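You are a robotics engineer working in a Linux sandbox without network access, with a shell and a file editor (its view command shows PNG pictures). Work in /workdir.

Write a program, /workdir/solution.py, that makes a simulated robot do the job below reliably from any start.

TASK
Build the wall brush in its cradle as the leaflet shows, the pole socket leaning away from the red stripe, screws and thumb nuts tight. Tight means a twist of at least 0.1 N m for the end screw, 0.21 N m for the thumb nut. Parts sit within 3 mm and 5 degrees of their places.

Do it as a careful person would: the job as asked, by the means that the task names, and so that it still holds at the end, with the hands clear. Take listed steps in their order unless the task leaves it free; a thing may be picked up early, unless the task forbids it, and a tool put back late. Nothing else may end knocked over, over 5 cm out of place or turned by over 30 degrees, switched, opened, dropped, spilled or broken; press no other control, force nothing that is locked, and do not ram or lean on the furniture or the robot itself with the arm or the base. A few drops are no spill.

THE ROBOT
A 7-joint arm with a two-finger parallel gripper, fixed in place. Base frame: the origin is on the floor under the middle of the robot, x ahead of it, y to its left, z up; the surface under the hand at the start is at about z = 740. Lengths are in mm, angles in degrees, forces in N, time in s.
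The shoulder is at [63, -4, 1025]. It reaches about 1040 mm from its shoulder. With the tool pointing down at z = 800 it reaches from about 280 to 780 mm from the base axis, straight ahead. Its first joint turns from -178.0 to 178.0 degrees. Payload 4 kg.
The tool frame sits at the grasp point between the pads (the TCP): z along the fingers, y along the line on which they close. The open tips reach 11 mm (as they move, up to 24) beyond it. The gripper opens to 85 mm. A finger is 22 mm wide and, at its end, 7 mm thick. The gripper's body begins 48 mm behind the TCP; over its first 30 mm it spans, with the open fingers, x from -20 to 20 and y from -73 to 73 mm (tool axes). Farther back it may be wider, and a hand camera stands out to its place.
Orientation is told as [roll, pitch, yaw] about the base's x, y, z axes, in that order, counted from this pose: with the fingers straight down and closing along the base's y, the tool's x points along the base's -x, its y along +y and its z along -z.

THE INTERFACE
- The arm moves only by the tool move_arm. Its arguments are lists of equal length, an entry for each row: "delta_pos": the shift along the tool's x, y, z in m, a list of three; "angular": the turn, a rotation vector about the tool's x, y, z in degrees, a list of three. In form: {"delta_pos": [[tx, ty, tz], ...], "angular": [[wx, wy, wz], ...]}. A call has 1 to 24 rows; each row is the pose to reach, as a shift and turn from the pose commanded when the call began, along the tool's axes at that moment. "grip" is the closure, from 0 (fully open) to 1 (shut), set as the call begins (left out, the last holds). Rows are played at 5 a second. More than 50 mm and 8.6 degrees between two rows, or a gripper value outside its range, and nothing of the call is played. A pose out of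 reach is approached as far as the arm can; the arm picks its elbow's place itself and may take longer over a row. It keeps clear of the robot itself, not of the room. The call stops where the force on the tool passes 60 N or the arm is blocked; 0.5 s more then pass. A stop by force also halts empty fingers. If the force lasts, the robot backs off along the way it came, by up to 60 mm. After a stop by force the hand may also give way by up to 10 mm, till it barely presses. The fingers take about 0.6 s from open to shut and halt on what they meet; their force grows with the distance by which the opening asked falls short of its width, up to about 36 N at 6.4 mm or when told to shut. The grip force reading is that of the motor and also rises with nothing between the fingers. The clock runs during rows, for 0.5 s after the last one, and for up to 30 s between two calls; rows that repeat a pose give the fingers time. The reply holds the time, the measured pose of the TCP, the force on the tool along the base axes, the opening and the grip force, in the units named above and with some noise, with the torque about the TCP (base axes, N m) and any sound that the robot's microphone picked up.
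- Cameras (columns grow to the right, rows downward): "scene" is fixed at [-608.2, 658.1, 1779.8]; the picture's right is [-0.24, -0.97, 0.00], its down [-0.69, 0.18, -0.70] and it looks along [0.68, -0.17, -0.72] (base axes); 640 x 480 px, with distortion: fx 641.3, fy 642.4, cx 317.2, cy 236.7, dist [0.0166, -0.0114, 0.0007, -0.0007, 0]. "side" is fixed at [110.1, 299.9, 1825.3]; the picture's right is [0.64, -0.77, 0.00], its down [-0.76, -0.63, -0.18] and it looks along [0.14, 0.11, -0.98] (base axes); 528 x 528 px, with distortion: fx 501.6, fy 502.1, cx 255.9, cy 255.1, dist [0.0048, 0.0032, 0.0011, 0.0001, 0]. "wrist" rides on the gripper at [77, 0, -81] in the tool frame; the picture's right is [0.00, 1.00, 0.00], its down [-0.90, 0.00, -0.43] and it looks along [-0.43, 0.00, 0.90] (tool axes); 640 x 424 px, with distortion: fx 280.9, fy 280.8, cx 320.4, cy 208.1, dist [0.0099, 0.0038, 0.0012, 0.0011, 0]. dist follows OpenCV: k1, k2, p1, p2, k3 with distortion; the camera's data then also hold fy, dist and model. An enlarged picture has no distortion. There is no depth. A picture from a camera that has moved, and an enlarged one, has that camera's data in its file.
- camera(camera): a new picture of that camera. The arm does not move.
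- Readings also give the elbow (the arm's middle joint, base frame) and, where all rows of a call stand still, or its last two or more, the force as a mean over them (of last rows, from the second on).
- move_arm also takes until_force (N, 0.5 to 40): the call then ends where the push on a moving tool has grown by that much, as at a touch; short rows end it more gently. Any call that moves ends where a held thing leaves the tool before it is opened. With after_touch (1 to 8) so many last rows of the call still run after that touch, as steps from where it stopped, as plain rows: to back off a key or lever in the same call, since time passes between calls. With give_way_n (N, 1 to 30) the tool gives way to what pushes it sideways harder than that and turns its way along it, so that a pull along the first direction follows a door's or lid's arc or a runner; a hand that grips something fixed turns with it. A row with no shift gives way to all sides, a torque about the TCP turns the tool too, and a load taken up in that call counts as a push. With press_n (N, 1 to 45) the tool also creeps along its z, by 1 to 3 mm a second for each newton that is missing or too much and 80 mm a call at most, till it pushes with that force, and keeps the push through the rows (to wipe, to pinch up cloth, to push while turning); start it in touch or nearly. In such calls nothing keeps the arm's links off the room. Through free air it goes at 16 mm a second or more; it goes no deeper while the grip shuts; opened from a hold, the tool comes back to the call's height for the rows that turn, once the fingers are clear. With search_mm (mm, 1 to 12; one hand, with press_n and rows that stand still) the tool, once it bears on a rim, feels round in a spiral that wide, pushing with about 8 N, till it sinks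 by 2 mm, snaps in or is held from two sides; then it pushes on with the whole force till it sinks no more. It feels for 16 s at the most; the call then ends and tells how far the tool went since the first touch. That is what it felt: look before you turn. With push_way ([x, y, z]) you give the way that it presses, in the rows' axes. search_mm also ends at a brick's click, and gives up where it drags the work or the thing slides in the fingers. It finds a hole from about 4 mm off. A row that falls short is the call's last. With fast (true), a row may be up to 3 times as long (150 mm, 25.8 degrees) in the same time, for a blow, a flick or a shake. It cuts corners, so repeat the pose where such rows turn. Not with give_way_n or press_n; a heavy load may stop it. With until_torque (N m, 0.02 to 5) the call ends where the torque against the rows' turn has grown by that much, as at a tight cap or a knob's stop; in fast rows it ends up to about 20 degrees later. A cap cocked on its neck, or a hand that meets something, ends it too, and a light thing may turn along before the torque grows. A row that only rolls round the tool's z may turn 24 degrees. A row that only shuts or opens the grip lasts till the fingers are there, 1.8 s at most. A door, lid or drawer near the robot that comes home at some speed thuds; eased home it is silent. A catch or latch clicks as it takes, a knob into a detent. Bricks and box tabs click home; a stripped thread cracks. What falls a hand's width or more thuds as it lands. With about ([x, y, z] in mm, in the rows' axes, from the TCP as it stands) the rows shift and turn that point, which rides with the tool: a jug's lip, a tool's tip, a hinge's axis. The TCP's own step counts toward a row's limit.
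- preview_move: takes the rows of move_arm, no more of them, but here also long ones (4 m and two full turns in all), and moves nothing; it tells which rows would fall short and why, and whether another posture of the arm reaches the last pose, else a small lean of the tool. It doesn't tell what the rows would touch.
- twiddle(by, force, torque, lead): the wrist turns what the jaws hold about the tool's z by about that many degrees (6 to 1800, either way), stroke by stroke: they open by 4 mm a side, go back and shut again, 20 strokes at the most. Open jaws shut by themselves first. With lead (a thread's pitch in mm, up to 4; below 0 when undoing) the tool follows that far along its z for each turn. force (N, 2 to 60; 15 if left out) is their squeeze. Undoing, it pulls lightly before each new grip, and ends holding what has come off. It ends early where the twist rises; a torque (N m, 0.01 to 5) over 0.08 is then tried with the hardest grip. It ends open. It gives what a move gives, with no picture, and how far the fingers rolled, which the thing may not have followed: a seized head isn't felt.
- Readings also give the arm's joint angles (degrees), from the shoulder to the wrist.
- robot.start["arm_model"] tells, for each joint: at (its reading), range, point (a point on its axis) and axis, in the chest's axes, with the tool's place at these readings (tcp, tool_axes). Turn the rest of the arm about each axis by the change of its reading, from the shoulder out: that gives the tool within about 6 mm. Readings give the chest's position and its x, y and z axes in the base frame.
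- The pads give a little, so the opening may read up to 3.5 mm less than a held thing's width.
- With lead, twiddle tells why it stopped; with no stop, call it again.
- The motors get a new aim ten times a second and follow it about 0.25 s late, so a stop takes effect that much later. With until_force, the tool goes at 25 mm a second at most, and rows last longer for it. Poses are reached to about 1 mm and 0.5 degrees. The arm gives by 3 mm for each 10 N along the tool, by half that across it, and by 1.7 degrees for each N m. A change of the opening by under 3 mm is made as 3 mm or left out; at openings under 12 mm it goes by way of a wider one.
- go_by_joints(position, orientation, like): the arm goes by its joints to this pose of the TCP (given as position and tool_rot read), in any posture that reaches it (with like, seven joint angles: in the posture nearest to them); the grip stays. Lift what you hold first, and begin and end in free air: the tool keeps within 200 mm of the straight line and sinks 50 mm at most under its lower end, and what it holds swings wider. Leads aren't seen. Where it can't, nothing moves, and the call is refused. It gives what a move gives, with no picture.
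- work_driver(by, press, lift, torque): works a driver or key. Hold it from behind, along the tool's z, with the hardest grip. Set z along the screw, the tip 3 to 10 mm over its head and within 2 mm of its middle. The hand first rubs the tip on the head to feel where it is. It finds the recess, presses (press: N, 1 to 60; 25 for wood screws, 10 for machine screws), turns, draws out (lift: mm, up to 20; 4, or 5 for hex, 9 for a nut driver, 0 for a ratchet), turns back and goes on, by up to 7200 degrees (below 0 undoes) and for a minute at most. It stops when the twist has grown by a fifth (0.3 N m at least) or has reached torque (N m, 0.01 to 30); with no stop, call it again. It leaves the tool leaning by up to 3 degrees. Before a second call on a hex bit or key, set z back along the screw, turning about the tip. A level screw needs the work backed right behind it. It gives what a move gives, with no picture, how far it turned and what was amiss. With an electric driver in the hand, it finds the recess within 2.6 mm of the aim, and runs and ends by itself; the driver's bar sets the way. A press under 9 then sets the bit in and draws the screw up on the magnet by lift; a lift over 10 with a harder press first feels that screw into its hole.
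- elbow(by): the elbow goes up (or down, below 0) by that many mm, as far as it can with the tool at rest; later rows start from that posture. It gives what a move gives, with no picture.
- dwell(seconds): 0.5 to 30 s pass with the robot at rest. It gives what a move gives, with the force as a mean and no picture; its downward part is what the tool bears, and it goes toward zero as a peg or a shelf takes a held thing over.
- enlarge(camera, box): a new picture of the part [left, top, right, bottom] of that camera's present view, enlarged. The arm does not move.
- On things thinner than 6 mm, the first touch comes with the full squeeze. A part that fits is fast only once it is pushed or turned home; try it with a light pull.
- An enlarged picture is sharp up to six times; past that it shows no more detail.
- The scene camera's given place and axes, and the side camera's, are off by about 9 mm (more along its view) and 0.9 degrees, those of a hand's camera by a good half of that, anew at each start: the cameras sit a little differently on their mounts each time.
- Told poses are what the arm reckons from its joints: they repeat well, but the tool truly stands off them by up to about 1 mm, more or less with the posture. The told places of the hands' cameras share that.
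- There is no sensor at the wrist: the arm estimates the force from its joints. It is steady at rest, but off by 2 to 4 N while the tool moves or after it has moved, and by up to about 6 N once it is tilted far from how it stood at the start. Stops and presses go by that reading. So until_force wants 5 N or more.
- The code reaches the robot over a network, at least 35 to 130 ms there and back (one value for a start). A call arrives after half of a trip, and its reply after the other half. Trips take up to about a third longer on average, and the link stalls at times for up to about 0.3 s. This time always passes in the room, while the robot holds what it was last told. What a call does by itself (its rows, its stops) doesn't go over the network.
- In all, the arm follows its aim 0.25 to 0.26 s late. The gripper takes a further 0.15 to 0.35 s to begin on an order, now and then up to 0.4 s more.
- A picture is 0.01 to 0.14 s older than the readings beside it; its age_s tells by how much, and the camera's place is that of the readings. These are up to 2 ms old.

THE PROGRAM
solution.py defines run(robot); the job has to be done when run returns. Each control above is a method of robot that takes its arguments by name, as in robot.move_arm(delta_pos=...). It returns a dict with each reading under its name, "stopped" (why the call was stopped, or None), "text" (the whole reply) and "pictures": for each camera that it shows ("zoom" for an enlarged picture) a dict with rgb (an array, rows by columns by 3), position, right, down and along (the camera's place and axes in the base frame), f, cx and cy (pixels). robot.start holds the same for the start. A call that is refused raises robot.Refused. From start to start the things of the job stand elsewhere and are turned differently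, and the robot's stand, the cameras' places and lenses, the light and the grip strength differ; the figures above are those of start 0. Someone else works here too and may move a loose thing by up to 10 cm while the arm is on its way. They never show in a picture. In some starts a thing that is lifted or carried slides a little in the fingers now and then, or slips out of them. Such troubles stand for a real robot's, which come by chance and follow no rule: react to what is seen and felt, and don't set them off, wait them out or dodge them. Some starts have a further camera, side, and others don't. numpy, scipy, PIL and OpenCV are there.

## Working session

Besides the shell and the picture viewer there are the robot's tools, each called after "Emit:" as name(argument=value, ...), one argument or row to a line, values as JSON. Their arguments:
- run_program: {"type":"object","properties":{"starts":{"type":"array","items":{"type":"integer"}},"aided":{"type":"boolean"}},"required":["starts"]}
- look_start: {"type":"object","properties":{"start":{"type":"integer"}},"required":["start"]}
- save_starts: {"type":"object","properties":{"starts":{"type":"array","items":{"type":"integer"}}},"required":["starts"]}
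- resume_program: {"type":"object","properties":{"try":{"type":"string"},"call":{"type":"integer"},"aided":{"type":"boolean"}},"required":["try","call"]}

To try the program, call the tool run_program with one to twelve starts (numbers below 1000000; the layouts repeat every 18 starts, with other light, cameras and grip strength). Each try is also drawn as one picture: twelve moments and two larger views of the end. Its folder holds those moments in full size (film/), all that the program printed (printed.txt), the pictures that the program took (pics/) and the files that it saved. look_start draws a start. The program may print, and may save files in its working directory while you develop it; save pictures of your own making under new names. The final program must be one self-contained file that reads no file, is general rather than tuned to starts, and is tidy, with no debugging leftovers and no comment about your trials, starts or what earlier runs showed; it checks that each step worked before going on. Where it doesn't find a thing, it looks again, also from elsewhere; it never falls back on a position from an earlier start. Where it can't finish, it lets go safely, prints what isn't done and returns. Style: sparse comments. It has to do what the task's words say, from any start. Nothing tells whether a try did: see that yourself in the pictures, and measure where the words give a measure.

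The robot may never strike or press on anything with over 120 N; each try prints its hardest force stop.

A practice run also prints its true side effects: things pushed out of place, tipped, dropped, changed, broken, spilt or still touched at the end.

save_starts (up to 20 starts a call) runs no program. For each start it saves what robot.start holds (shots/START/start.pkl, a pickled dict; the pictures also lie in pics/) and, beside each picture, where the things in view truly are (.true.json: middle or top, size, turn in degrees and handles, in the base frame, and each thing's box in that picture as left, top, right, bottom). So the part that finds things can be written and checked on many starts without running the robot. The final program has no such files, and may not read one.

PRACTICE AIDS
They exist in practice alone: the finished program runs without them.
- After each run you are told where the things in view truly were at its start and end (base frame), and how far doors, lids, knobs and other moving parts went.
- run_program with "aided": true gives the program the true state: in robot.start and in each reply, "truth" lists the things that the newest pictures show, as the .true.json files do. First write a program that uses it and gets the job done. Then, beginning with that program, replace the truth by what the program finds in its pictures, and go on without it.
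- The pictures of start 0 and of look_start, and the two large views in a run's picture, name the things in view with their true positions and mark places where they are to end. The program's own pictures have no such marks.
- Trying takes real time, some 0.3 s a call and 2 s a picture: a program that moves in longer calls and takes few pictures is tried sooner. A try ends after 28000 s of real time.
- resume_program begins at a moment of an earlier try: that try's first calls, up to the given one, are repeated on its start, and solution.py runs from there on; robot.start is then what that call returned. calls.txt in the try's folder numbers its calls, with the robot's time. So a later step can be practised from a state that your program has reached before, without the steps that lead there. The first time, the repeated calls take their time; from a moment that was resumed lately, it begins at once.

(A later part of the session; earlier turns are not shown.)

```bash
cd /workdir; cat dev/p8_hand.py
```

```text
# ---------------------------------------------------------------- grasps

Grasp = collections.namedtuple('Grasp', 'pose width cost final')


def pinch(width, floor, spin, lean, x=0.0):
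    """The tool's pose in a part's frame, with the lowest corner of the fingers at the height of floor."""
    tips = shift(x, 0, floor + 11 * abs(np.sin(np.radians(lean)))) @ turn(z=spin) @ turn(y=lean) @ TOOL_DOWN
    return tips @ shift(z=-fingertip(width))


def grasps(shape):
    """Ways to hold a part; those that are not final only serve to fetch it nearer."""
    def tilted(lean):
        return abs(lean) * (1 if lean > 0 else 1.6)

    if shape in (FRAME, BACK):
        return [Grasp(pinch(50, 2, spin, lean, x), 50, tilted(lean) + abs(x) / 3, True)
                for spin in (0, 180) for lean in range(-24, 33, 4) for x in (0, -12, 12, -24, 24, -40, 40)
                if shape is FRAME or abs(x) < 30]
    if shape is SOCKET:
        return [Grasp(TUBE @ shift(z=66) @ turn(z=spin) @ turn(y=lean) @ TOOL_DOWN, 30,
                      0.3 * abs(wrap(spin - 90, 180)) + 0.3 * tilted(lean)
                      + 0.5 * slope(TUBE @ turn(z=spin) @ turn(y=lean)), True)
                for spin in range(0, 360, 15) for lean in range(-45, 46, 5)]
    if shape is NUT:
        return [Grasp(pinch(28, 6, spin, lean), 28, tilted(lean), lean == 0)
                for spin in range(0, 360, 15) for lean in (0, 6, 12, 18, 26, -8, -16)]
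    if shape is SCREW:
        return [screw_pinch(spin, lean) for spin in range(0, 360, 90) for lean in range(-36, 37, 4)]
    if shape is DRIVER:
        return [Grasp(shift(z=160) @ turn(z=spin) @ TOOL_DOWN, 28, 0, True) for spin in range(0, 360, 60)]
    return [Grasp(pinch(46 if spin % 180 else 36, 39.5, spin, lean), 46 if spin % 180 else 36, tilted(lean),
                  spin % 180 == 0 and -16 <= lean <= 28)
            for spin in range(0, 360, 90) for lean in range(-28, 41, 4)]


def screw_pinch(spin, lean):
    """By the head, or else end to end; the more the pads lean, the nearer their low corner takes it."""
    width, along = (26, 13) if spin % 180 else (11, 22.7)
    pose, point = pinch(width, 0.6, spin, lean), apply(SCREW_AXIS, [0, 0, along])
    corner = -np.sign(lean) * max(11 - 3 / max(abs(np.sin(np.radians(lean))), 0.1), 0)
    level = pose[:3, 0] * [1, 1, 0]
    pose = shift(*level * (apply(inv(pose), point)[0] - corner) / (level @ level)) @ pose
    final = spin == 180 and -32 <= lean <= -8
    return Grasp(pose, width, abs(lean + 20) if final else abs(lean) + 25 * (width > 11), final)


def turned(shape, pose):
    """The poses of a part that are as good as this one."""
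    if shape is SCREW:
        return [pose @ SCREW_AXIS @ turn(z=angle) @ inv(SCREW_AXIS) for angle in range(0, 360, 10)]
    step = shape.period or 15
    return [pose @ turn(z=angle) for angle in range(0, 360, step)]


# ---------------------------------------------------------------- taking and putting

SPARE = 16.0


class Handler(Bench):
    """Takes things up and puts them down."""

    def hover(self, shape, pose, grasp):
        """The tool's pose before it goes down to the grasp."""
        return pose @ grasp.pose @ shift(z=-(58 if shape in (SOCKET, DRIVER) else 42))

    def room(self, poses, opening, boxes):
        """The fingers' clearance, or that of the body of the hand less a margin."""
        return min(self.arm.clearance(poses, finger_points(opening), boxes).min(),
                   self.arm.clearance(poses, BODY_POINTS, boxes).min() - 5)

    def pickings(self, thing, pose, choices):
        """Those grasps that the arm can make on the thing at this pose, each with a cost."""
        arm, boxes = self.arm, self.obstacles(thing, sunk=10)
        tools = np.array([[pose @ grasp.pose, self.hover(thing.shape, pose, grasp)] for grasp in choices])
        slack = arm.slack(tools).reshape(-1, 2).min(1)
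        out = []
        for i in sorted(np.flatnonzero(slack > 2), key=lambda i: choices[i].cost)[:90]:
            way = [tools[i, 0], tools[i, 0] @ shift(z=-20), tools[i, 1]]
            room = self.room(way, choices[i].width + SPARE, boxes)
            if room > 1:
                out.append((choices[i].cost + 3 * max(8 - room, 0) + max(10 - slack[i], 0), choices[i]))
        return out

    def choose(self, pickings, targets, boxes, limit=160):
        """The best grasp and target, as (cost, grasp, target), or None."""
        if not pickings:
            return None
        pairs = [(cost, grasp, target) for cost, grasp in pickings for target in targets]
        tools = np.array([target @ grasp.pose for _, grasp, target in pairs])
        slack = np.minimum(self.arm.slack(tools), self.arm.slack(shift(z=45) @ tools))
        costs = np.array([pair[0] for pair in pairs]) + 0.7 * np.maximum(20 - slack, 0)
        best = None
        for i in [i for i in np.argsort(costs) if slack[i] > 3][:limit]:
            if best and costs[i] > best[0]:
                break
            _, grasp, target = pairs[i]
            room = self.room([tools[i], shift(z=45) @ tools[i]], grasp.width + 12, boxes)
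            cost = costs[i] + 2 * max(14 - room, 0)
            if room > 2 and (not best or cost < best[0]):
                best = cost, grasp, target
        return best

    def free_places(self, thing):
        """Poses on the bare table that are easy to reach, the best first."""
        plan = Plan(self.cradle.pose, (460, 260), 20)
        points = plan.points(0).reshape(-1, 3)
        boxes = boxes_of(self.others(thing))
        room = np.min([distance(points + UP * z, boxes) for z in (5, 45, 90)], 0)
        room = np.minimum(room, inset(self.outline, points))
        small = min(thing.shape.radius, 30)
        cost = (np.maximum(small + 50 - room, 0) * 4 + np.abs(norm((points - self.arm.shoulder)[:, :2]) - 560)
                + 0.25 * norm(points - thing.place))
        cloud = skin(thing.shape.boxes, 12)
        for point in points[[i for i in np.argsort(cost) if room[i] > small + 12][:40]]:
            poses = [shift(*point) @ turn(z=yaw) for yaw in range(0, 360, 20)]
            yield [pose for pose in poses if distance(apply(pose, cloud), boxes).min() > 12
                   and inset(self.outline, apply(pose, cloud)).min() > 0]

    def plan(self, thing, targets):
        """A grasp and where to go with it: one of the targets, or first a place on the table."""
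        choices, base = grasps(thing.shape), [other for other in self.things if other.built and other.shape is not SOCKET]
        finals = [grasp for grasp in choices if grasp.final]
        beyond = self.obstacles(thing, *base) + self.bulwarks(thing.shape, base)
        direct = self.choose(self.pickings(thing, thing.pose, finals), targets, beyond)
        note('plan', thing.shape.name, direct and (round(direct[0]), untwist(direct[1].pose @ TOOL_DOWN)))  #dev
        if direct and direct[0] < 60:
            return direct[1], direct[2], True
        pickings = self.pickings(thing, thing.pose, choices)
        for places in self.free_places(thing) if pickings else ():
            options = []
            for place in places:
                first = self.choose(pickings, [place], self.obstacles(thing, sunk=16), 12)
                then = first and self.choose(self.pickings(thing, place, sorted(finals, key=lambda g: g.cost)[:30]),
                                             targets, beyond)
                if then and (not direct or then[0] < direct[0] - 20):
                    options.append((first[0] + 2 * then[0], first[1], place))
            if options:
                return min(options, key=lambda option: option[0])[1:] + (False,)
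        if direct:
            return direct[1], direct[2], True
        raise Trouble(f'the {thing.shape.name} cannot be reached')

    def bulwarks(self, shape, base):
        """What of the brush is in the hand's way as this part goes on."""
        return boxes_of(base if shape in (SCREW, DRIVER) else [])

    def take(self, shape, targets):
        """Grips a loose part so that it can go to one of the targets, and returns that target."""
        arm = self.arm
        for _ in range(8):
            thing = self.loose(shape)
            grasp, target, direct = self.plan(thing, targets)
            planned = thing.pose
            if abs(arm.asked - grasp.width - SPARE) > 1:
                arm.grip(grasp.width + SPARE)
            self.travel(self.hover(shape, thing.pose, grasp))
            if not self.sight(thing):
                self.search(thing)
            elif gap(planned, thing.pose)[0] < 6 and (gap(planned, thing.pose)[1] < 12 or shape is NUT):
                self.pick(thing, grasp)
                if direct:
                    return target
                self.set_down(target)
        raise Trouble(f'the {shape.name} could not be taken')

    def pick(self, thing, grasp):
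        arm, goal = self.arm, thing.pose @ grasp.pose
        arm.line(self.hover(thing.shape, thing.pose, grasp) @ shift(z=8))
        if arm.line(goal, step=4, until_force=9):
            raise Trouble(f'the fingers met something at the {thing.shape.name}')
        if gap(arm.pose, goal)[0] > 0.7:
            arm.settle(goal, 0.5)
        arm.grip(0)
        note('pick', thing.shape.name, arm.opening, arm.reply['gripper_force'], arm.force, untwist(inv(goal) @ arm.pose))  #dev
        if not -4 < arm.opening - grasp.width < 2:
            arm.grip(grasp.width + SPARE)
            raise Trouble(f'the fingers did not close on the {thing.shape.name}')
        askew = untwist(inv(goal) @ arm.pose) * [1, 0, 1, 0, 1, 0]
        self.held, self.in_hand, arm.load = thing, inv(grasp.pose @ twist(askew)), arm.opening
        arm.line(arm.within_reach(shift(z=82 if thing.shape is DRIVER else 14) @ arm.pose), step=6)
        self.check_hold()

    def tool_for(self, pose):
        return pose @ inv(self.in_hand)

    def check_hold(self):
        """Measures how the part sits in the fingers."""
        shape = self.held.shape
        if shape.solids:
            return self.check_outline()
        view = self.view_of(shape, self.arm.pose @ self.in_hand, 6)
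        pose, share = fit(shape, self.in_hand, [view], (1.5, 1.5, 0.5, 0.5, 0.5, 1), held=True)
        loose, better = fit(shape, self.in_hand, [view], (5, 5, 5, 8, 8, 8), (7, 4, 2, 1, 0.6), held=True)
        note('hold', shape.name, share, untwist(inv(self.in_hand) @ pose), better, untwist(inv(self.in_hand) @ loose), err(shape, self.arm.pose @ pose), show=(view, shape, view.tool @ pose))  #dev
        if better > share + 0.2:
            pose, share = loose, better
        if share < 0.35:
            raise Trouble(f'the {shape.name} is not seen in the fingers')
        self.in_hand = pose

    def check_outline(self):
        shape, pose = self.held.shape, self.arm.pose @ self.in_hand
        view = self.eye.look(surround(pose[:3, 3], 25))
        spread = (1.5, 1.2, 0.5, 0, 1.5, 5) if shape is SCREW else (3, 3, 0.3, 0.7, 0.7, 0)
        pose, mark = snug(shape, view.tool @ self.in_hand, view, spread)
        note('outline', shape.name, mark, untwist(inv(view.tool @ self.in_hand) @ pose), err(shape, pose), show=(view, shape, pose))  #dev
        if mark < 0.3:
            raise Trouble(f'the {shape.name} is not seen in the fingers')
        self.in_hand = inv(view.tool) @ pose

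    def lower(self, target, force=8.0):
        """Sinks the part straight onto the target till it bears; returns how far it stays above."""
        arm, goal = self.arm, self.tool_for(target)
        height = arm.pose[2, 3] - goal[2, 3]
        steps = np.r_[np.arange(height - 3, 3, -3), np.arange(min(3, height - 0.5), -4, -0.8)]
        stopped = arm.play([shift(z=z) @ goal for z in steps], until_force=force)
        note('lower', self.held.shape.name, stopped and stopped[:30], arm.force, untwist(inv(target) @ arm.pose @ self.in_hand))  #dev
        return arm.pose[2, 3] - goal[2, 3]

    def feel_in(self, target, reach, press=10.0):
        """Feels round for the opening with the part bearing on its rim; returns how far it stays above."""
        arm = self.arm
        arm.play([arm.pose], rest=1, press_n=press, search_mm=reach, push_way=(-arm.pose[2, :3]).tolist())
        note('feel', arm.reply['text'].replace('\n', ' | ')[:60], arm.reply['stopped'], arm.reply['text'][-300:].replace('\n', ' | '), arm.force, untwist(inv(target) @ arm.pose @ self.in_hand))  #dev
        return arm.pose[2, 3] - self.tool_for(target)[2, 3]

    def seat(self, target, height):
        """Brings the part home from this height above its place."""
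        for reach in (3, 5):
            self.arm.settle(self.tool_for(shift(z=height) @ target))
            if self.lower(target) < 1.8 or self.feel_in(target, reach) < 1.8:
                return
            self.arm.line(self.tool_for(shift(z=height + 6) @ target), step=8)
            self.check_hold()
        raise Trouble(f'the {self.held.shape.name} did not go home')

    def release(self, pose):
        arm, thing = self.arm, self.held
        thing.pose, self.held = pose, None
        arm.grip(arm.opening + 12)
        arm.line(arm.within_reach(arm.pose @ shift(z=-(58 if thing.shape in (SOCKET, DRIVER) else 30))), step=10)
        return thing

    def set_down(self, place):
        """Puts the part on the bare table."""
        self.travel(self.arm.within_reach(self.tool_for(shift(z=22) @ place)))
        self.arm.line(self.tool_for(shift(z=9) @ place))
        self.lower(place)
        self.release(place)

    def recover(self):
        """Frees the hand after a step that went wrong."""
        arm, thing = self.arm, self.held
        if thing and arm.load is None:
            last = arm.pose @ self.in_hand
            self.held, thing.pose = None, shift(*last[:2, 3], self.level) @ turn(z=heading(last))
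            arm.grip(40)
            self.search(thing)
        elif thing:
            arm.line(arm.within_reach(shift(z=45) @ arm.pose), step=8)
            if thing.shape is DRIVER:
                return
            picking = [(0, Grasp(inv(self.in_hand), arm.opening, 0, False))]
            for places in self.free_places(thing):
                choice = self.choose(picking, places, self.obstacles(thing, sunk=16))
                if choice:
                    return self.set_down(choice[2])
            raise Trouble(f'there is no room to put the {thing.shape.name} down')
        else:
            arm.line(arm.within_reach(arm.pose @ shift(z=-45)), step=10)
```

```bash
cd /workdir; cat dev/p9_job.py dev/devrun.py dev/off.py dev/lay.py dev/build.py dev/n.sh
```

```text
# ---------------------------------------------------------------- the job

SCREW_TWIST, NUT_TWIST = 0.25, 0.32
NUT_START, NUT_TRAVEL, NUT_PITCH, STROKE = 30.5, 7.5, 1.25, 75.0


class Job(Handler):
    def built(self, shape):
        return [thing for thing in self.things if thing.shape is shape and thing.built]

    def remeasure(self, thing, around=None, spread=(2, 2, 0.05, 0.02, 0.02, 0.6)):
        """Fits a built part afresh from where the hand is."""
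        view = self.view_of(thing.shape, thing.pose) if around is None else self.eye.look(around)
        veils = boxes_of(self.others(thing, self.cradle))
        if self.held:
            veils += placed(self.arm.pose @ self.in_hand, self.held.shape.boxes)
        pose, share = fit(thing.shape, thing.pose, [view], spread, (4, 2, 1, 0.6), veils)
        note('remeasure', thing.shape.name, share, untwist(inv(thing.pose) @ pose), err(thing.shape, pose), show=(view, thing.shape, pose))  #dev
        if share > 0.4:
            thing.pose = pose
        return share > 0.4

    def alike(self, shape, pose, like):
        return min(turned(shape, pose), key=lambda other: gap(other, like)[1])

    def lay_frame(self):
        target = self.take(FRAME, turned(FRAME, self.cradle.pose @ shift(z=LEDGE)))
        self.travel(self.tool_for(shift(z=26) @ target))
        self.check_hold()
        self.seat(target, 12)
        frame = self.release(self.cradle.pose @ shift(z=LEDGE))
        frame.built = True
        self.remeasure(frame)

    def set_block(self, shape, x):
        frame = self.built(FRAME)[0]
        target = self.take(shape, turned(shape, frame.pose @ shift(x, 0, 12 - 38)))
        self.travel(self.tool_for(shift(z=62) @ target))
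        self.arm.line(self.tool_for(shift(z=50) @ target))
        self.check_hold()
        self.remeasure(frame, surround(apply(frame.pose, [x, 0, 12]), 80))
        target = self.alike(shape, frame.pose @ shift(x, 0, 12 - 38), target)
        self.arm.settle(self.tool_for(shift(z=42) @ target), 0.9)
        if self.arm.line(self.tool_for(shift(z=19) @ target), step=3, until_force=8):
            raise Trouble('the bristles missed the window')
        self.seat(target, 15)
        block = self.release(target)
        block.built = True
        self.remeasure(block)

    def lay_back(self):
        frame = self.built(FRAME)[0]
        target = self.take(BACK, turned(BACK, frame.pose @ shift(z=12)))
        self.travel(self.tool_for(shift(z=30) @ target))
        self.check_hold()
        self.seat(target, 13)
        back = self.release(frame.pose @ shift(z=12))
        back.built = True
        self.travel(self.vantage(back.place, 280))
        self.remeasure(back)

    def find_head(self, head):
        """Measures where a screw's head stands; False if there is none."""
        view = self.eye.look(surround(head.place, 20))
        veils = placed(self.arm.pose @ self.in_hand, self.held.shape.boxes) if self.held else ()
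        pose, mark = snug(HEAD, head.pose, view, (2, 2, 0.3, 0, 0, 0), veils)
        note('head', mark, untwist(inv(head.pose) @ pose), show=(view, HEAD, pose))  #dev
        if mark > 0.5:
            head.pose = pose
        return mark > 0.5

    def stand_screw(self, x):
        back = self.built(BACK)[0]

        def sunk(depth):
            return back.pose @ shift(x, 0, BACK.top - depth) @ inv(SCREW_AXIS)

        target = self.take(SCREW, turned(SCREW, sunk(4)))
        self.travel(self.tool_for(shift(z=36) @ target))
        self.check_hold()
        self.seat(self.alike(SCREW, sunk(8), target), 13)
        self.things.remove(self.release(sunk(17)))
        head = Thing(HEAD, back.pose @ shift(x, 0, BACK.top + 9), built=True)
        if not self.find_head(head):
            raise Trouble('the screw does not stand in its hole')
        self.things.append(head)

    def square_to(self, pose, roll=0.0):
        """The pose turned about its z till, with the held part there, the last joint stands near roll."""
        poses = [pose @ turn(z=angle) for angle in range(0, 360, 10)]
        joints = self.arm.posture([self.tool_for(option) for option in poses])[0]
        return poses[np.abs(joints[:, 6] - roll).argmin()]

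    def take_driver(self):
        arm = self.arm
        for _ in range(5):
            block, driver = self.loose(TOOL_BLOCK), self.loose(DRIVER)
            driver.pose = planned = block.pose @ shift(z=6)
            pickings = self.pickings(driver, planned, grasps(DRIVER))
            if not pickings:
                break
            grasp = min(pickings, key=lambda item: item[0] + abs(arm.posture(planned @ item[1].pose)[0][0, 6]) / 20)[1]
            arm.grip(grasp.width + SPARE)
            self.travel(self.hover(DRIVER, planned, grasp))
            if not self.sight(block):
                self.search(block)
            elif max(gap(planned, block.pose @ shift(z=6))) < 6:
                driver.pose = block.pose @ shift(z=6)
                return self.pick(driver, grasp)
        raise Trouble('the screwdriver could not be taken')

    def drive_screw(self, index):
        arm, head = self.arm, self.built(HEAD)[index]
        if not self.held:
            self.take_driver()
        for _ in range(3):
            self.travel(self.tool_for(self.square_to(shift(z=30) @ head.pose)))
            self.check_hold()
            if not self.find_head(head):
                raise Trouble('the screw head is not seen')
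            arm.settle(self.tool_for(self.square_to(shift(z=6) @ head.pose)), 0.7)
            for _ in range(6):
                stopped = arm.call('work_driver', by=3600, press=10, lift=4, torque=SCREW_TWIST)['stopped']
                if stopped:
                    break
            tip = apply(inv(self.built(BACK)[0].pose), (arm.pose @ self.in_hand)[:3, 3])[2] - BACK.top
            note('driven', stopped, tip, arm.reply['moment'])  #dev
            arm.line(shift(z=30) @ arm.pose, step=6)
            arm.unwind()
            head.pose[2, 3] = self.built(BACK)[0].place[2] + BACK.top + np.clip(tip + 2.8, 4, 9)
            if stopped and 'twist' in stopped and tip < 3:
                return
        raise Trouble('the screw did not come tight')

    def stow_driver(self):
        arm, block = self.arm, self.loose(TOOL_BLOCK)
        hole = block.pose @ shift(z=6)
        target = min(turned(TOOL_BLOCK, hole), key=lambda pose: abs(arm.posture(self.tool_for(pose))[0][0, 6]))
        self.travel(self.tool_for(shift(z=84) @ target))
        self.check_hold()
        if not self.sight(block):
            self.search(block)
            raise Trouble('the tool block has moved')
        target = self.alike(TOOL_BLOCK, block.pose @ shift(z=6), target)
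        self.seat(target, 70)
        self.release(target)

    def set_socket(self):
        back = self.built(BACK)[0]
        self.take(SOCKET, [back.pose @ shift(z=BACK.top)])
        self.travel(self.tool_for(back.pose @ shift(z=BACK.top + 42)))
        self.check_hold()
        self.remeasure(back)
        self.seat(back.pose @ shift(z=BACK.top), 25)
        socket = self.release(back.pose @ shift(z=BACK.top))
        socket.built = True
        self.remeasure(socket)

    def stroke_start(self, x):
        """The tool's pose on a nut just started, such that a stroke from there clears the socket's tube."""
        nut, spin = self.built(BACK)[0].pose @ shift(x, 0, NUT_START), 55 if x < 0 else 200
        return min((nut @ pinch(28, 6, spin + side, 0) for side in (0, 180)),
                   key=lambda pose: abs(self.arm.posture(pose @ turn(z=STROKE / 2))[0][0, 6]))

    def start_nut(self, x):
        back = self.built(BACK)[0]

        def target():
            return shift(*apply(back.pose, [x, 0, NUT_START])) @ turn(z=heading(self.stroke_start(x) @ self.in_hand))

        self.take(NUT, turned(NUT, back.pose @ shift(x, 0, NUT_START)))
        self.travel(self.tool_for(shift(z=32) @ target()))
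        self.check_hold()
        self.remeasure(back)
        self.seat(target(), 10)
        nut = self.held
        nut.pose, nut.built, self.held, self.arm.load = target(), True, None, None
        self.stroke(self.arm.pose, NUT_TWIST)

    def stroke(self, start, torque, by=STROKE):
        """Turns a nut by one stroke and rolls back; returns how far it went and whether the twist rose."""
        arm = self.arm
        reply = arm.call('twiddle', by=by, force=15, torque=torque, lead=NUT_PITCH)
        arm.asked = arm.opening
        rolled = untwist(inv(start) @ arm.pose)[5]
        arm.play([start @ turn(z=angle) for angle in np.linspace(rolled, 0, 6)[1:]])
        return reply['fingers rolled'], 'twist' in (reply['stopped'] or '')

    def tighten_nut(self, index):
        arm, nut = self.arm, self.built(NUT)[index]
        start = self.stroke_start(STUDS[index])
        if gap(arm.pose, start)[0] > 5:
            arm.grip(28 + SPARE)
            self.travel(shift(z=35) @ start)
        arm.line(start, step=5)
        sunk, firm = 0.0, 0
        while firm < 2 and sunk < 1.5 * NUT_TRAVEL:
            rolled, rose = self.stroke(shift(z=-min(sunk, NUT_TRAVEL)) @ start, NUT_TWIST)
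            sunk, firm = sunk + rolled / 360 * NUT_PITCH, firm + 1 if rose else 0
        self.stroke(shift(z=-min(sunk, NUT_TRAVEL)) @ start, NUT_TWIST + 0.15, 30)
        arm.line(shift(z=25) @ start, step=8)
        seated = shift(z=-NUT_TRAVEL) @ self.built(BACK)[0].pose @ shift(STUDS[index], 0, NUT_START)
        view = self.view_of(NUT, seated)
        pose, share = fit(NUT, seated, [view], (0.5, 0.5, 5, 0.02, 0.02, 0.02))
        note('nut', sunk, firm, share, untwist(inv(seated) @ pose), err(NUT, pose), show=(view, NUT, pose))  #dev
        if share < 0.35 or pose[2, 3] - seated[2, 3] > 2.5:
            raise Trouble('the thumb nut is not down on the socket')
        nut.pose = seated

    def stand_back(self):
        self.travel(self.vantage(self.built(BACK)[0].place, 330))

    def steps(self):
        blocks = zip((WHITE, BLACK, YELLOW, BLACK, WHITE), WINDOWS)
        return ([('finding the parts', self.get_bearings), ('the frame', self.lay_frame)]
                + [(f'the {shape.name} at {x}', functools.partial(self.set_block, shape, x)) for shape, x in blocks]
                + [('the back', self.lay_back)]
                + [(f'the screw at {x}', functools.partial(self.stand_screw, x)) for x in SCREW_HOLES]
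                + [(f'tightening the screw at {x}', functools.partial(self.drive_screw, i))
                   for i, x in enumerate(SCREW_HOLES)]
                + [('putting the screwdriver back', self.stow_driver), ('the socket', self.set_socket)]
                + [step for i, x in enumerate(STUDS) for step in (
                    (f'the thumb nut at {x}', functools.partial(self.start_nut, x)),
                    (f'tightening the thumb nut at {x}', functools.partial(self.tighten_nut, i)))]
                + [('taking the hand away', self.stand_back)])

    def attempt(self, name, step, tries=5):
        for left in reversed(range(tries)):
            try:
                return step()
            except Trouble as trouble:
                print(f'{name}: {trouble}')
                note('TROUBLE', name, trouble)  #dev
                if not left:
                    raise
                self.recover()


import pickle, base64, time, traceback
np.set_printoptions(suppress=True, precision=1, linewidth=200)
NM={'brush frame':FRAME,'brush back':BACK,'vinyl bristle block':WHITE,'concrete bristle block':BLACK,'grout bristle block':YELLOW,'pole socket':SOCKET,'thumb nut':NUT,'tool block':TOOL_BLOCK,'end screw':SCREW,'frame rest':REST,'screw block':SCREW_BLOCK,'leaflet':LEAFLET,'cross screwdriver':DRIVER}
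SHAPES={s.name:s for s in list(NM.values())+[CRADLE,HEAD]}
DEV=dict(n=0,truth=[],log=[],shown=0)
def err(shape,pose):
    c=[t for t in DEV['truth'] if NM.get(t['name']) is shape]
    if not c: return ''
    pts=skin(shape.boxes,50); mid=apply(pose,(pts.min(0)+pts.max(0))/2)
    t=min(c,key=lambda t:norm(mid-t['centre']))
    return f"[true {np.array(t['centre'])-mid} y{wrap(t['yaw']-heading(pose),shape.period or 1e-9):.0f} t{t['tilt']}]"
def note(*a,show=None):
    line=f"{DEV['n']} "+' '.join(f'{x:.2f}' if isinstance(x,(float,np.floating)) else str(x) for x in a)
    open('notes.txt','a').write(line+'\n')
    if show:
        v,sh,T=show; im=np.clip(v.colours[...,::-1],0,255).astype(np.uint8).copy()
        for p in v.project(apply(T,silhouette(v,sh,T,())[0] if sh.solids else sh.rim)):
            if abs(p).max()<5000: cv2.circle(im,(int(round(p[0]*16)),int(round(p[1]*16))),10,(0,255,0),-1,cv2.LINE_AA,4)
        cv2.imwrite(f"fit_{DEV['n']:04d}_{a[0]}.jpg",im)
class Proxy:
    def __init__(s,robot): s._r=robot; s.clock=0; s.start=robot.start; s.Refused=robot.Refused
    def __getattr__(s,name):
        f=getattr(s._r,name)
        def g(**k):
            DEV['n']+=1
            r=f(**k); s.clock=r.get('clock') or s.clock
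            if r.get('position') is not None: open('moves.txt','a').write(f"{DEV['n']} {name} {len(k.get('delta_pos',[]))} {np.array(k.get('delta_pos',[[0]])[-1])*1000} {np.array(k.get('angular',[[0]])[-1])} -> {r['position']} {r['tool_rot']} F{r['contact_force']} M{r.get('moment')} w{r['gripper_width']} q{r['joint angles']} {r['stopped'] or ''}\n")
            if r.get('truth') and r.get('pictures'): DEV['truth']=r['truth']
            if name not in('move_arm','enlarge','elbow') and (name!='twiddle' or r['stopped']): note(name,k,r['text'][:900].replace('\n',' | '))
            elif r.get('stopped') and 'until_force' not in k: note('stopped',r['stopped'])
            for l in r['text'].split('\n'):
                if 'sound' in l or 'thud' in l or 'click' in l: note('sound',l[:200])
            return r
        return g
def dump(job,i):
    st=dict(i=i,n=DEV['n'],things=[(t.shape.name,t.pose,t.built) for t in job.things],error=job.eye.error,balance=job.eye.balance,
            outline=job.outline,level=job.level,middle=job.middle,asked=job.arm.asked,load=job.arm.load,
            held=job.things.index(job.held) if job.held else None,in_hand=job.in_hand,extra=getattr(job,'extra',None),reply={k:v for k,v in job.arm.reply.items() if k not in('pictures','truth')},
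            start={k:(v if k!='pictures' else {'wrist':dict(v['wrist'],rgb=v['wrist']['rgb'].shape)}) for k,v in job.arm.robot.start.items() if k!='truth'})
    pickle.dump(st,open(f"ck_{DEV['n']:04d}_{i}.pkl",'wb'))
def restore(robot,st):
    now=robot.start; s=st['start']; s['pictures']['wrist']['rgb']=np.zeros(s['pictures']['wrist']['rgb'],np.uint8)
    robot.start=s; job=Job(robot)
    job.arm.read(now if now.get('position') is not None else st.get('reply',{})); job.extra=st.get('extra')
    job.things=[Thing(SHAPES[n],p,b) for n,p,b in st['things']]; job.cradle=job.things[0]
    job.eye.error,job.eye.balance,job.outline,job.level,job.middle,job.unknown=st['error'],st['balance'],st['outline'],st['level'],st['middle'],0.0
    job.arm.asked,job.arm.load,job.in_hand=st['asked'],st['load'],st['in_hand']; job.held=None if st['held'] is None else job.things[st['held']]
    DEV['n']=st['n']; return job
def run(robot):
    robot=Proxy(robot); first=0
    if STATE: st=pickle.loads(base64.b64decode(STATE)); job=restore(robot,st); first=st['i']
    else: job=Job(robot)
    DEV['job']=job
    if 'experiment' in globals(): return experiment(job)
    for i,(name,step) in enumerate(job.steps()):
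        if i<first or i>=LAST: continue
        t0=time.time()
        try: job.attempt(name,step) if hasattr(job,'attempt') else step()
        except Trouble as e:
            print('FAILED',name,e); note('FAILED',name,e); dump(job,i); return
        note('== done',name,job.arm.robot.clock,round(time.time()-t0),round(time.process_time())); dump(job,i+1)
import os; os.chdir('/tmp')
exec(open('/workdir/dev/load.py').read())
exec(open('/workdir/dev/devrun.py').read())
class R0:
    start={}; Refused=Exception
def offline(ck):
    st=pickle.load(open(ck,'rb')); r=R0(); r.start={}
    return restore(r,st)
def note(*a,show=None): print(*a)

import json
def picture(job,f,opening):
    m=json.load(open(f[:-4]+'.json')); m['rgb']=cv2.imread(f)[...,::-1]; return View(job.eye,m,opening)
def drawsil(v,items,crop=None):
    im=np.clip(v.colours[...,::-1],0,255).astype(np.uint8).copy()
    for sh,T,col in items:
        for p in v.project(apply(T,silhouette(v,sh,T,())[0])): cv2.circle(im,(int(round(p[0]*16)),int(round(p[1]*16))),9,col,-1,cv2.LINE_AA,4)
    if crop:
        c=v.project(items[0][1][:3,3]); k=scale_at(v,items[0][1][:3,3])*crop/160
        im=cv2.warpAffine(im,np.array([[k,0,c[0]-160*k],[0,k,c[1]-160*k]]),(320,320),flags=cv2.WARP_INVERSE_MAP|cv2.INTER_LINEAR)
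    return im
# synthetic jobs from the saved starts (planning tests only)
exec(open('/workdir/dev/off.py').read())
from tr import things as true_things
STRIPE=[(304,446),(375,375),(456,380),(430,375),(445,375),(445,446),(370,426),(445,304),(339,410),(386,441),(375,446),(304,446),(410,340),(447,287),(410,340),(445,375),(303,437),(430,199)]
def layout(i,rng=None,jig=0):
    s=pickle.load(open(f'/workdir/shots/{i}/start.pkl','rb')); r=R0(); r.start=s; job=Job(r)
    rng=rng or np.random.default_rng(i)
    C=shift(*STRIPE[i],740)@turn(z=-90 if i==17 else -45)@shift(y=34)
    job.cradle=Thing(CRADLE,C,True); job.unknown=0; job.things=[job.cradle,Thing(LEAFLET,C@shift(-40,228))]
    job.outline=apply(C,[[560,-200,0],[560,450,0],[-560,450,0],[-560,-200,0]])[:,:2]
    T=true_things(i); names=[t['name'] for t in T]
    for t in T:
        sh=NM.get(t['name'])
        if sh in(None,LEAFLET,DRIVER): continue
        P=shift(*t['centre'][:2],740)@turn(z=rng.uniform(0,360) if sh is SCREW else t['yaw'])
        if sh is SOCKET: P=P@shift(y=-15)
        if sh is FRAME: P=shift(z=12)@P
        job.things.append(Thing(sh,P))
    if 'screw block' not in names: job.things.append(Thing(SCREW_BLOCK,C@shift(250,-34)))
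    if 'tool block' not in names:
        for k in range(200):
            P=C@shift(rng.uniform(340,420),rng.uniform(-80,80))@turn(z=rng.uniform(60,120))
            if distance(apply(P,skin(TOOL_BLOCK.boxes,20)),boxes_of(job.things)).min()>15: break
        job.things.append(Thing(TOOL_BLOCK,P))
    job.things.append(Thing(DRIVER,[t for t in job.things if t.shape is TOOL_BLOCK][0].pose@shift(z=6)))
    if jig:
      for t in job.things:
        if t.shape in (SCREW,NUT,SOCKET,WHITE,BLACK,YELLOW):
          for k in range(50):
            P=shift(*rng.uniform(-jig,jig,2))@t.pose@turn(z=rng.uniform(0,360))
            c=apply(P,skin(t.shape.boxes,12))
            if distance(c,boxes_of(job.others(t))).min()>20 and inset(job.outline,c).min()>0 and 245<norm((P[:3,3]-job.arm.shoulder)[:2])<860: t.pose=P; break
    return job
def assemble(job):
    F=job.cradle.pose@shift(z=LEDGE); xs={WHITE:[-96,96],BLACK:[-48,48],YELLOW:[0]}
    for t in job.things:
        if t.shape is FRAME: t.pose,t.built=F,True
        if t.shape is BACK: t.pose,t.built=F@shift(z=12),True
        if t.shape in xs: t.pose,t.built=F@shift(xs[t.shape].pop(),0,-26),True
if __name__=='__main__':
  for i in range(18):
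    job=layout(i); C=inv(job.cradle.pose)
    print(i,int(norm((job.cradle.place-job.arm.shoulder)[:2])),[(t.shape.name[:6],*apply(C,t.place)[:2].astype(int).tolist()) for t in job.things if t.shape in(SCREW,NUT,SOCKET,TOOL_BLOCK)],set(t['tilt'] for t in true_things(i) if t['name']=='end screw'))
"""build.py final | dev [last] [ck.pkl] [experiment.py]"""
import sys,glob,base64
src=''.join(open(f).read() for f in sorted(glob.glob('/workdir/dev/p[1-9]*_*.py')))
if sys.argv[1]=='final':
    src=''.join(l for l in src.splitlines(True) if not l.rstrip().endswith('#dev'))
else:
    a=sys.argv[2:]; last=[int(x) for x in a if x.isdigit()]; ck=[x for x in a if x.endswith('.pkl')]; ex=[x for x in a if x.endswith('.py')]
    src+=open('/workdir/dev/devrun.py').read()+f"\nLAST={last[0] if last else 99}\nSTATE={base64.b64encode(open(ck[0],'rb').read()) if ck else None!r}\n"
    for e in ex: src+=open(e).read()
compile(src,'solution.py','exec'); open('/workdir/solution.py','w').write(src)
#!/bin/bash
# short view of a try's notes
sed -E 's/\| (gripper_force|joint angles|elbow|chest position|chest axes|clock|tool_rot): [^|]*//g; s/stopped in row [0-9]+: the force o/F/' /workdir/runs/$1/notes.txt | cut -c1-${2:-230}
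```

```bash
cd /workdir; dev/n.sh 020_start25 330 | tail -60
```

```text
360 work_driver {'by': 3600, 'press': 10, 'lift': 4, 'torque': 0.25} clock: 827.2 | position: [366.9, 416.8, 977.2] | contact_force: [1.3, 1.6, -1.5] | moment: [-0.29, 0.18, -0.05] | gripper_width: 26.9 | turned: 251.0
361 work_driver {'by': 3600, 'press': 10, 'lift': 4, 'torque': 0.25} clock: 858.3 | position: [364.3, 416.6, 977.1] | contact_force: [1.2, 1.8, -3.8] | moment: [-0.29, 0.2, -0.15] | gripper_width: 26.9 | turned: 545.0 | stopped: it turns freely and follows no thread
361 driven it turns freely and follows no thread 10.10 [-0.29, 0.2, -0.15]
363 TROUBLE tightening the screw at -136 the screw did not come tight
366 outline screwdriver 0.70 [ 0.   0.   0.   0.1 -0.   0. ] [true [-1.3 -1.1 -5. ] y-0 t1]
367 head 0.78 [0.2 0.4 0.  0.  0.  0. ]
371 work_driver {'by': 3600, 'press': 10, 'lift': 4, 'torque': 0.25} clock: 933.0 | position: [365.7, 416.5, 976.7] | contact_force: [2.1, 0.1, -2.9] | moment: [-0.08, 0.21, -0.16] | gripper_width: 26.9 | turned: 614.0 | stopped: it turns freely and follows no thread
371 driven it turns freely and follows no thread 9.69 [-0.08, 0.21, -0.16]
376 outline screwdriver 0.71 [-0.4  0.9 -0.1  0.5  0.2 -0. ] [true [-1.6 -1.3 -5.2] y0 t1]
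377 head 0.79 [0.1 0.2 0.  0.  0.  0. ]
380 work_driver {'by': 3600, 'press': 10, 'lift': 4, 'torque': 0.25} clock: 1008.3 | position: [371.8, 421.1, 980.6] | contact_force: [0.8, 1.6, -0.5] | mean force: [0.97, 0.67, 0.77] | moment: [-0.25, 0.0, -0.07] | gripper_width: 26.9 | turned: 0.0 | stopped: the bit has found no recess
380 driven the bit has found no recess 13.52 [-0.25, 0.0, -0.07]
386 outline screwdriver 0.72 [-0.1  0.1 -0.   0.2  0.1 -0. ] [true [-2.1 -1.  -4.8] y0 t1]
387 head 0.79 [-0. -0.  0.  0.  0.  0.]
390 work_driver {'by': 3600, 'press': 10, 'lift': 4, 'torque': 0.25} clock: 1077.0 | position: [366.8, 418.3, 977.2] | contact_force: [0.6, 1.1, -2.9] | moment: [-0.16, 0.03, -0.15] | gripper_width: 26.9 | turned: 261.0
391 work_driver {'by': 3600, 'press': 10, 'lift': 4, 'torque': 0.25} clock: 1109.5 | position: [363.6, 416.8, 977.1] | contact_force: [0.5, 0.5, -3.3] | moment: [-0.12, -0.03, -0.14] | gripper_width: 26.9 | turned: 546.0 | stopped: it turns freely and follows no thread
391 driven it turns freely and follows no thread 9.99 [-0.12, -0.03, -0.14]
393 TROUBLE tightening the screw at -136 the screw did not come tight
397 outline screwdriver 0.72 [-0.2  0.3 -0.   0.1  0.1 -0. ] [true [-1.6 -1.1 -5.3] y0 t2]
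398 head 0.79 [-1.4 -0.1  0.   0.   0.   0. ]
403 work_driver {'by': 3600, 'press': 10, 'lift': 4, 'torque': 0.25} clock: 1160.5 | position: [372.6, 415.9, 977.5] | contact_force: [0.7, 1.8, -2.5] | moment: [-0.21, 0.07, -0.08] | gripper_width: 26.9 | turned: 374.0 | stopped: it turns freely and follows no thread
403 driven it turns freely and follows no thread 10.37 [-0.21, 0.07, -0.08]
408 outline screwdriver 0.71 [ 0.  -0.1  0.   0.1  0.1 -0. ] [true [-1.5 -1.3 -5.6] y-0 t1]
409 head 0.79 [0.  0.2 0.  0.  0.  0. ]
413 work_driver {'by': 3600, 'press': 10, 'lift': 4, 'torque': 0.25} clock: 1224.4 | position: [372.3, 422.1, 980.7] | contact_force: [0.8, 0.1, -3.1] | moment: [0.12, 0.1, 0.0] | gripper_width: 26.9 | turned: 566.0
414 work_driver {'by': 3600, 'press': 10, 'lift': 4, 'torque': 0.25} clock: 1271.4 | position: [371.6, 422.1, 978.1] | contact_force: [1.6, 1.3, -3.7] | moment: [-0.1, 0.16, -0.17] | gripper_width: 26.9 | turned: 817.0
415 work_driver {'by': 3600, 'press': 10, 'lift': 4, 'torque': 0.25} clock: 1281.6 | position: [372.8, 422.4, 973.5] | contact_force: [1.2, 0.9, -0.2] | moment: [-0.21, -0.02, 0.1] | gripper_width: 26.9 | turned: 11.0 | stopped: the twist has grown
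415 driven the twist has grown 6.41 [-0.21, -0.02, 0.1]
420 outline screwdriver 0.72 [-0.2  0.2 -0.   0.1  0.1 -0. ] [true [-1.2 -1.3 -5.7] y0 t1]
421 head 0.80 [ 1.2 -1.  -0.   0.   0.   0. ]
427 work_driver {'by': 3600, 'press': 10, 'lift': 4, 'torque': 0.25} clock: 1348.2 | position: [373.1, 419.7, 976.7] | contact_force: [0.4, 1.5, 6.5] | mean force: [0.64, 1.51, 3.42] | moment: [-0.01, 0.09, 0.08] | gripper_width: 26.9 | turned: 0.0 | stopped: the bit has found no recess
427 driven the bit has found no recess 9.55 [-0.01, 0.09, 0.08]
430 TROUBLE tightening the screw at -136 the screw did not come tight
434 outline screwdriver 0.69 [-0.1  0.4 -0.2  0.6  0.3  0. ] [true [-2.1 -2.9 -8.1] y0 t1]
435 head 0.80 [-0.1 -0.3  0.   0.   0.   0. ]
441 work_driver {'by': 3600, 'press': 10, 'lift': 4, 'torque': 0.25} clock: 1398.9 | position: [372.9, 423.1, 975.8] | contact_force: [1.7, 1.5, -2.1] | moment: [-0.25, 0.16, 0.1] | gripper_width: 26.9 | turned: 137.0 | stopped: the twist has grown
441 driven the twist has grown 8.55 [-0.25, 0.16, 0.1]
446 outline screwdriver 0.71 [-0.3  0.3 -0.   0.2  0.1  0. ] [true [-2.7 -2.1 -7.6] y-0 t2]
447 head 0.80 [ 0.1  0.2 -0.   0.   0.   0. ]
450 work_driver {'by': 3600, 'press': 10, 'lift': 4, 'torque': 0.25} clock: 1421.9 | position: [372.0, 419.8, 975.8] | contact_force: [0.5, 1.1, -0.9] | moment: [-0.23, 0.18, -0.03] | gripper_width: 26.9 | turned: 52.0 | stopped: the twist has grown
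450 driven the twist has grown 8.56 [-0.23, 0.18, -0.03]
454 outline screwdriver 0.69 [ 0.   0.  -0.   0.1  0.1  0. ] [true [-2.5 -2.3 -7.8] y-0 t2]
455 head 0.80 [ 0.1  0.  -0.   0.   0.   0. ]
458 work_driver {'by': 3600, 'press': 10, 'lift': 4, 'torque': 0.25} clock: 1478.8 | position: [371.7, 419.1, 985.5] | contact_force: [1.7, 1.4, 4.2] | mean force: [1.78, 1.31, 3.36] | moment: [-0.34, 0.28, 0.06] | gripper_width: 27.3 | turned: 0.0 | stopped: the bit has found no recess
458 driven the bit has found no recess 18.22 [-0.34, 0.28, 0.06]
461 TROUBLE tightening the screw at -136 the screw did not come tight
465 outline screwdriver 0.56 [ 0.4 -0.7 -0.1  0.6  0.3  0. ] [true [ -4.8  -5.3 -17.1] y0 t2]
466 head 0.80 [-0.1 -0.1 -0.   0.   0.   0. ]
469 work_driver {'by': 3600, 'press': 10, 'lift': 4, 'torque': 0.25} clock: 1542.3 | position: [369.7, 417.8, 987.7] | contact_force: [0.1, 0.5, 3.9] | mean force: [0.24, 0.55, 2.97] | moment: [-0.21, -0.02, -0.03] | gripper_width: 27.3 | turned: 0.0 | stopped: the bit has found no recess
469 driven the bit has found no recess 20.30 [-0.21, -0.02, -0.03]
475 outline screwdriver 0.50 [ 1.4 -2.5 -0.4  0.2  0.2  0. ] [true [ -5.9  -7.2 -19.5] y0 t3]
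476 head 0.81 [ 0.1  2.  -0.   0.   0.   0. ]
480 work_driver {'by': 3600, 'press': 10, 'lift': 4, 'torque': 0.25} clock: 1621.0 | position: [367.8, 416.5, 987.9] | contact_force: [0.5, 1.2, -3.0] | mean force: [1.13, 0.69, 1.4] | moment: [-0.2, -0.11, -0.04] | gripper_width: 27.3 | turned: 0.0 | stopped: the bit has found no recess
480 driven the bit has found no recess 19.95 [-0.2, -0.11, -0.04]
486 outline screwdriver 0.53 [-0.2  0.4 -0.   0.3  0.1  0. ] [true [ -5.4  -7.3 -20.4] y0 t4]
487 head 0.80 [-0.2 -0.3 -0.   0.   0.   0. ]
490 work_driver {'by': 3600, 'press': 10, 'lift': 4, 'torque': 0.25} clock: 1677.2 | position: [370.4, 416.2, 990.4] | contact_force: [0.9, 0.4, 4.3] | mean force: [0.93, 0.35, 3.5] | moment: [-0.25, 0.06, 0.09] | gripper_width: 27.3 | turned: 0.0 | stopped: the bit has found no recess
490 driven the bit has found no recess 22.47 [-0.25, 0.06, 0.09]
493 TROUBLE tightening the screw at -136 the screw did not come tight
493 FAILED tightening the screw at -136 the screw did not come tight
```

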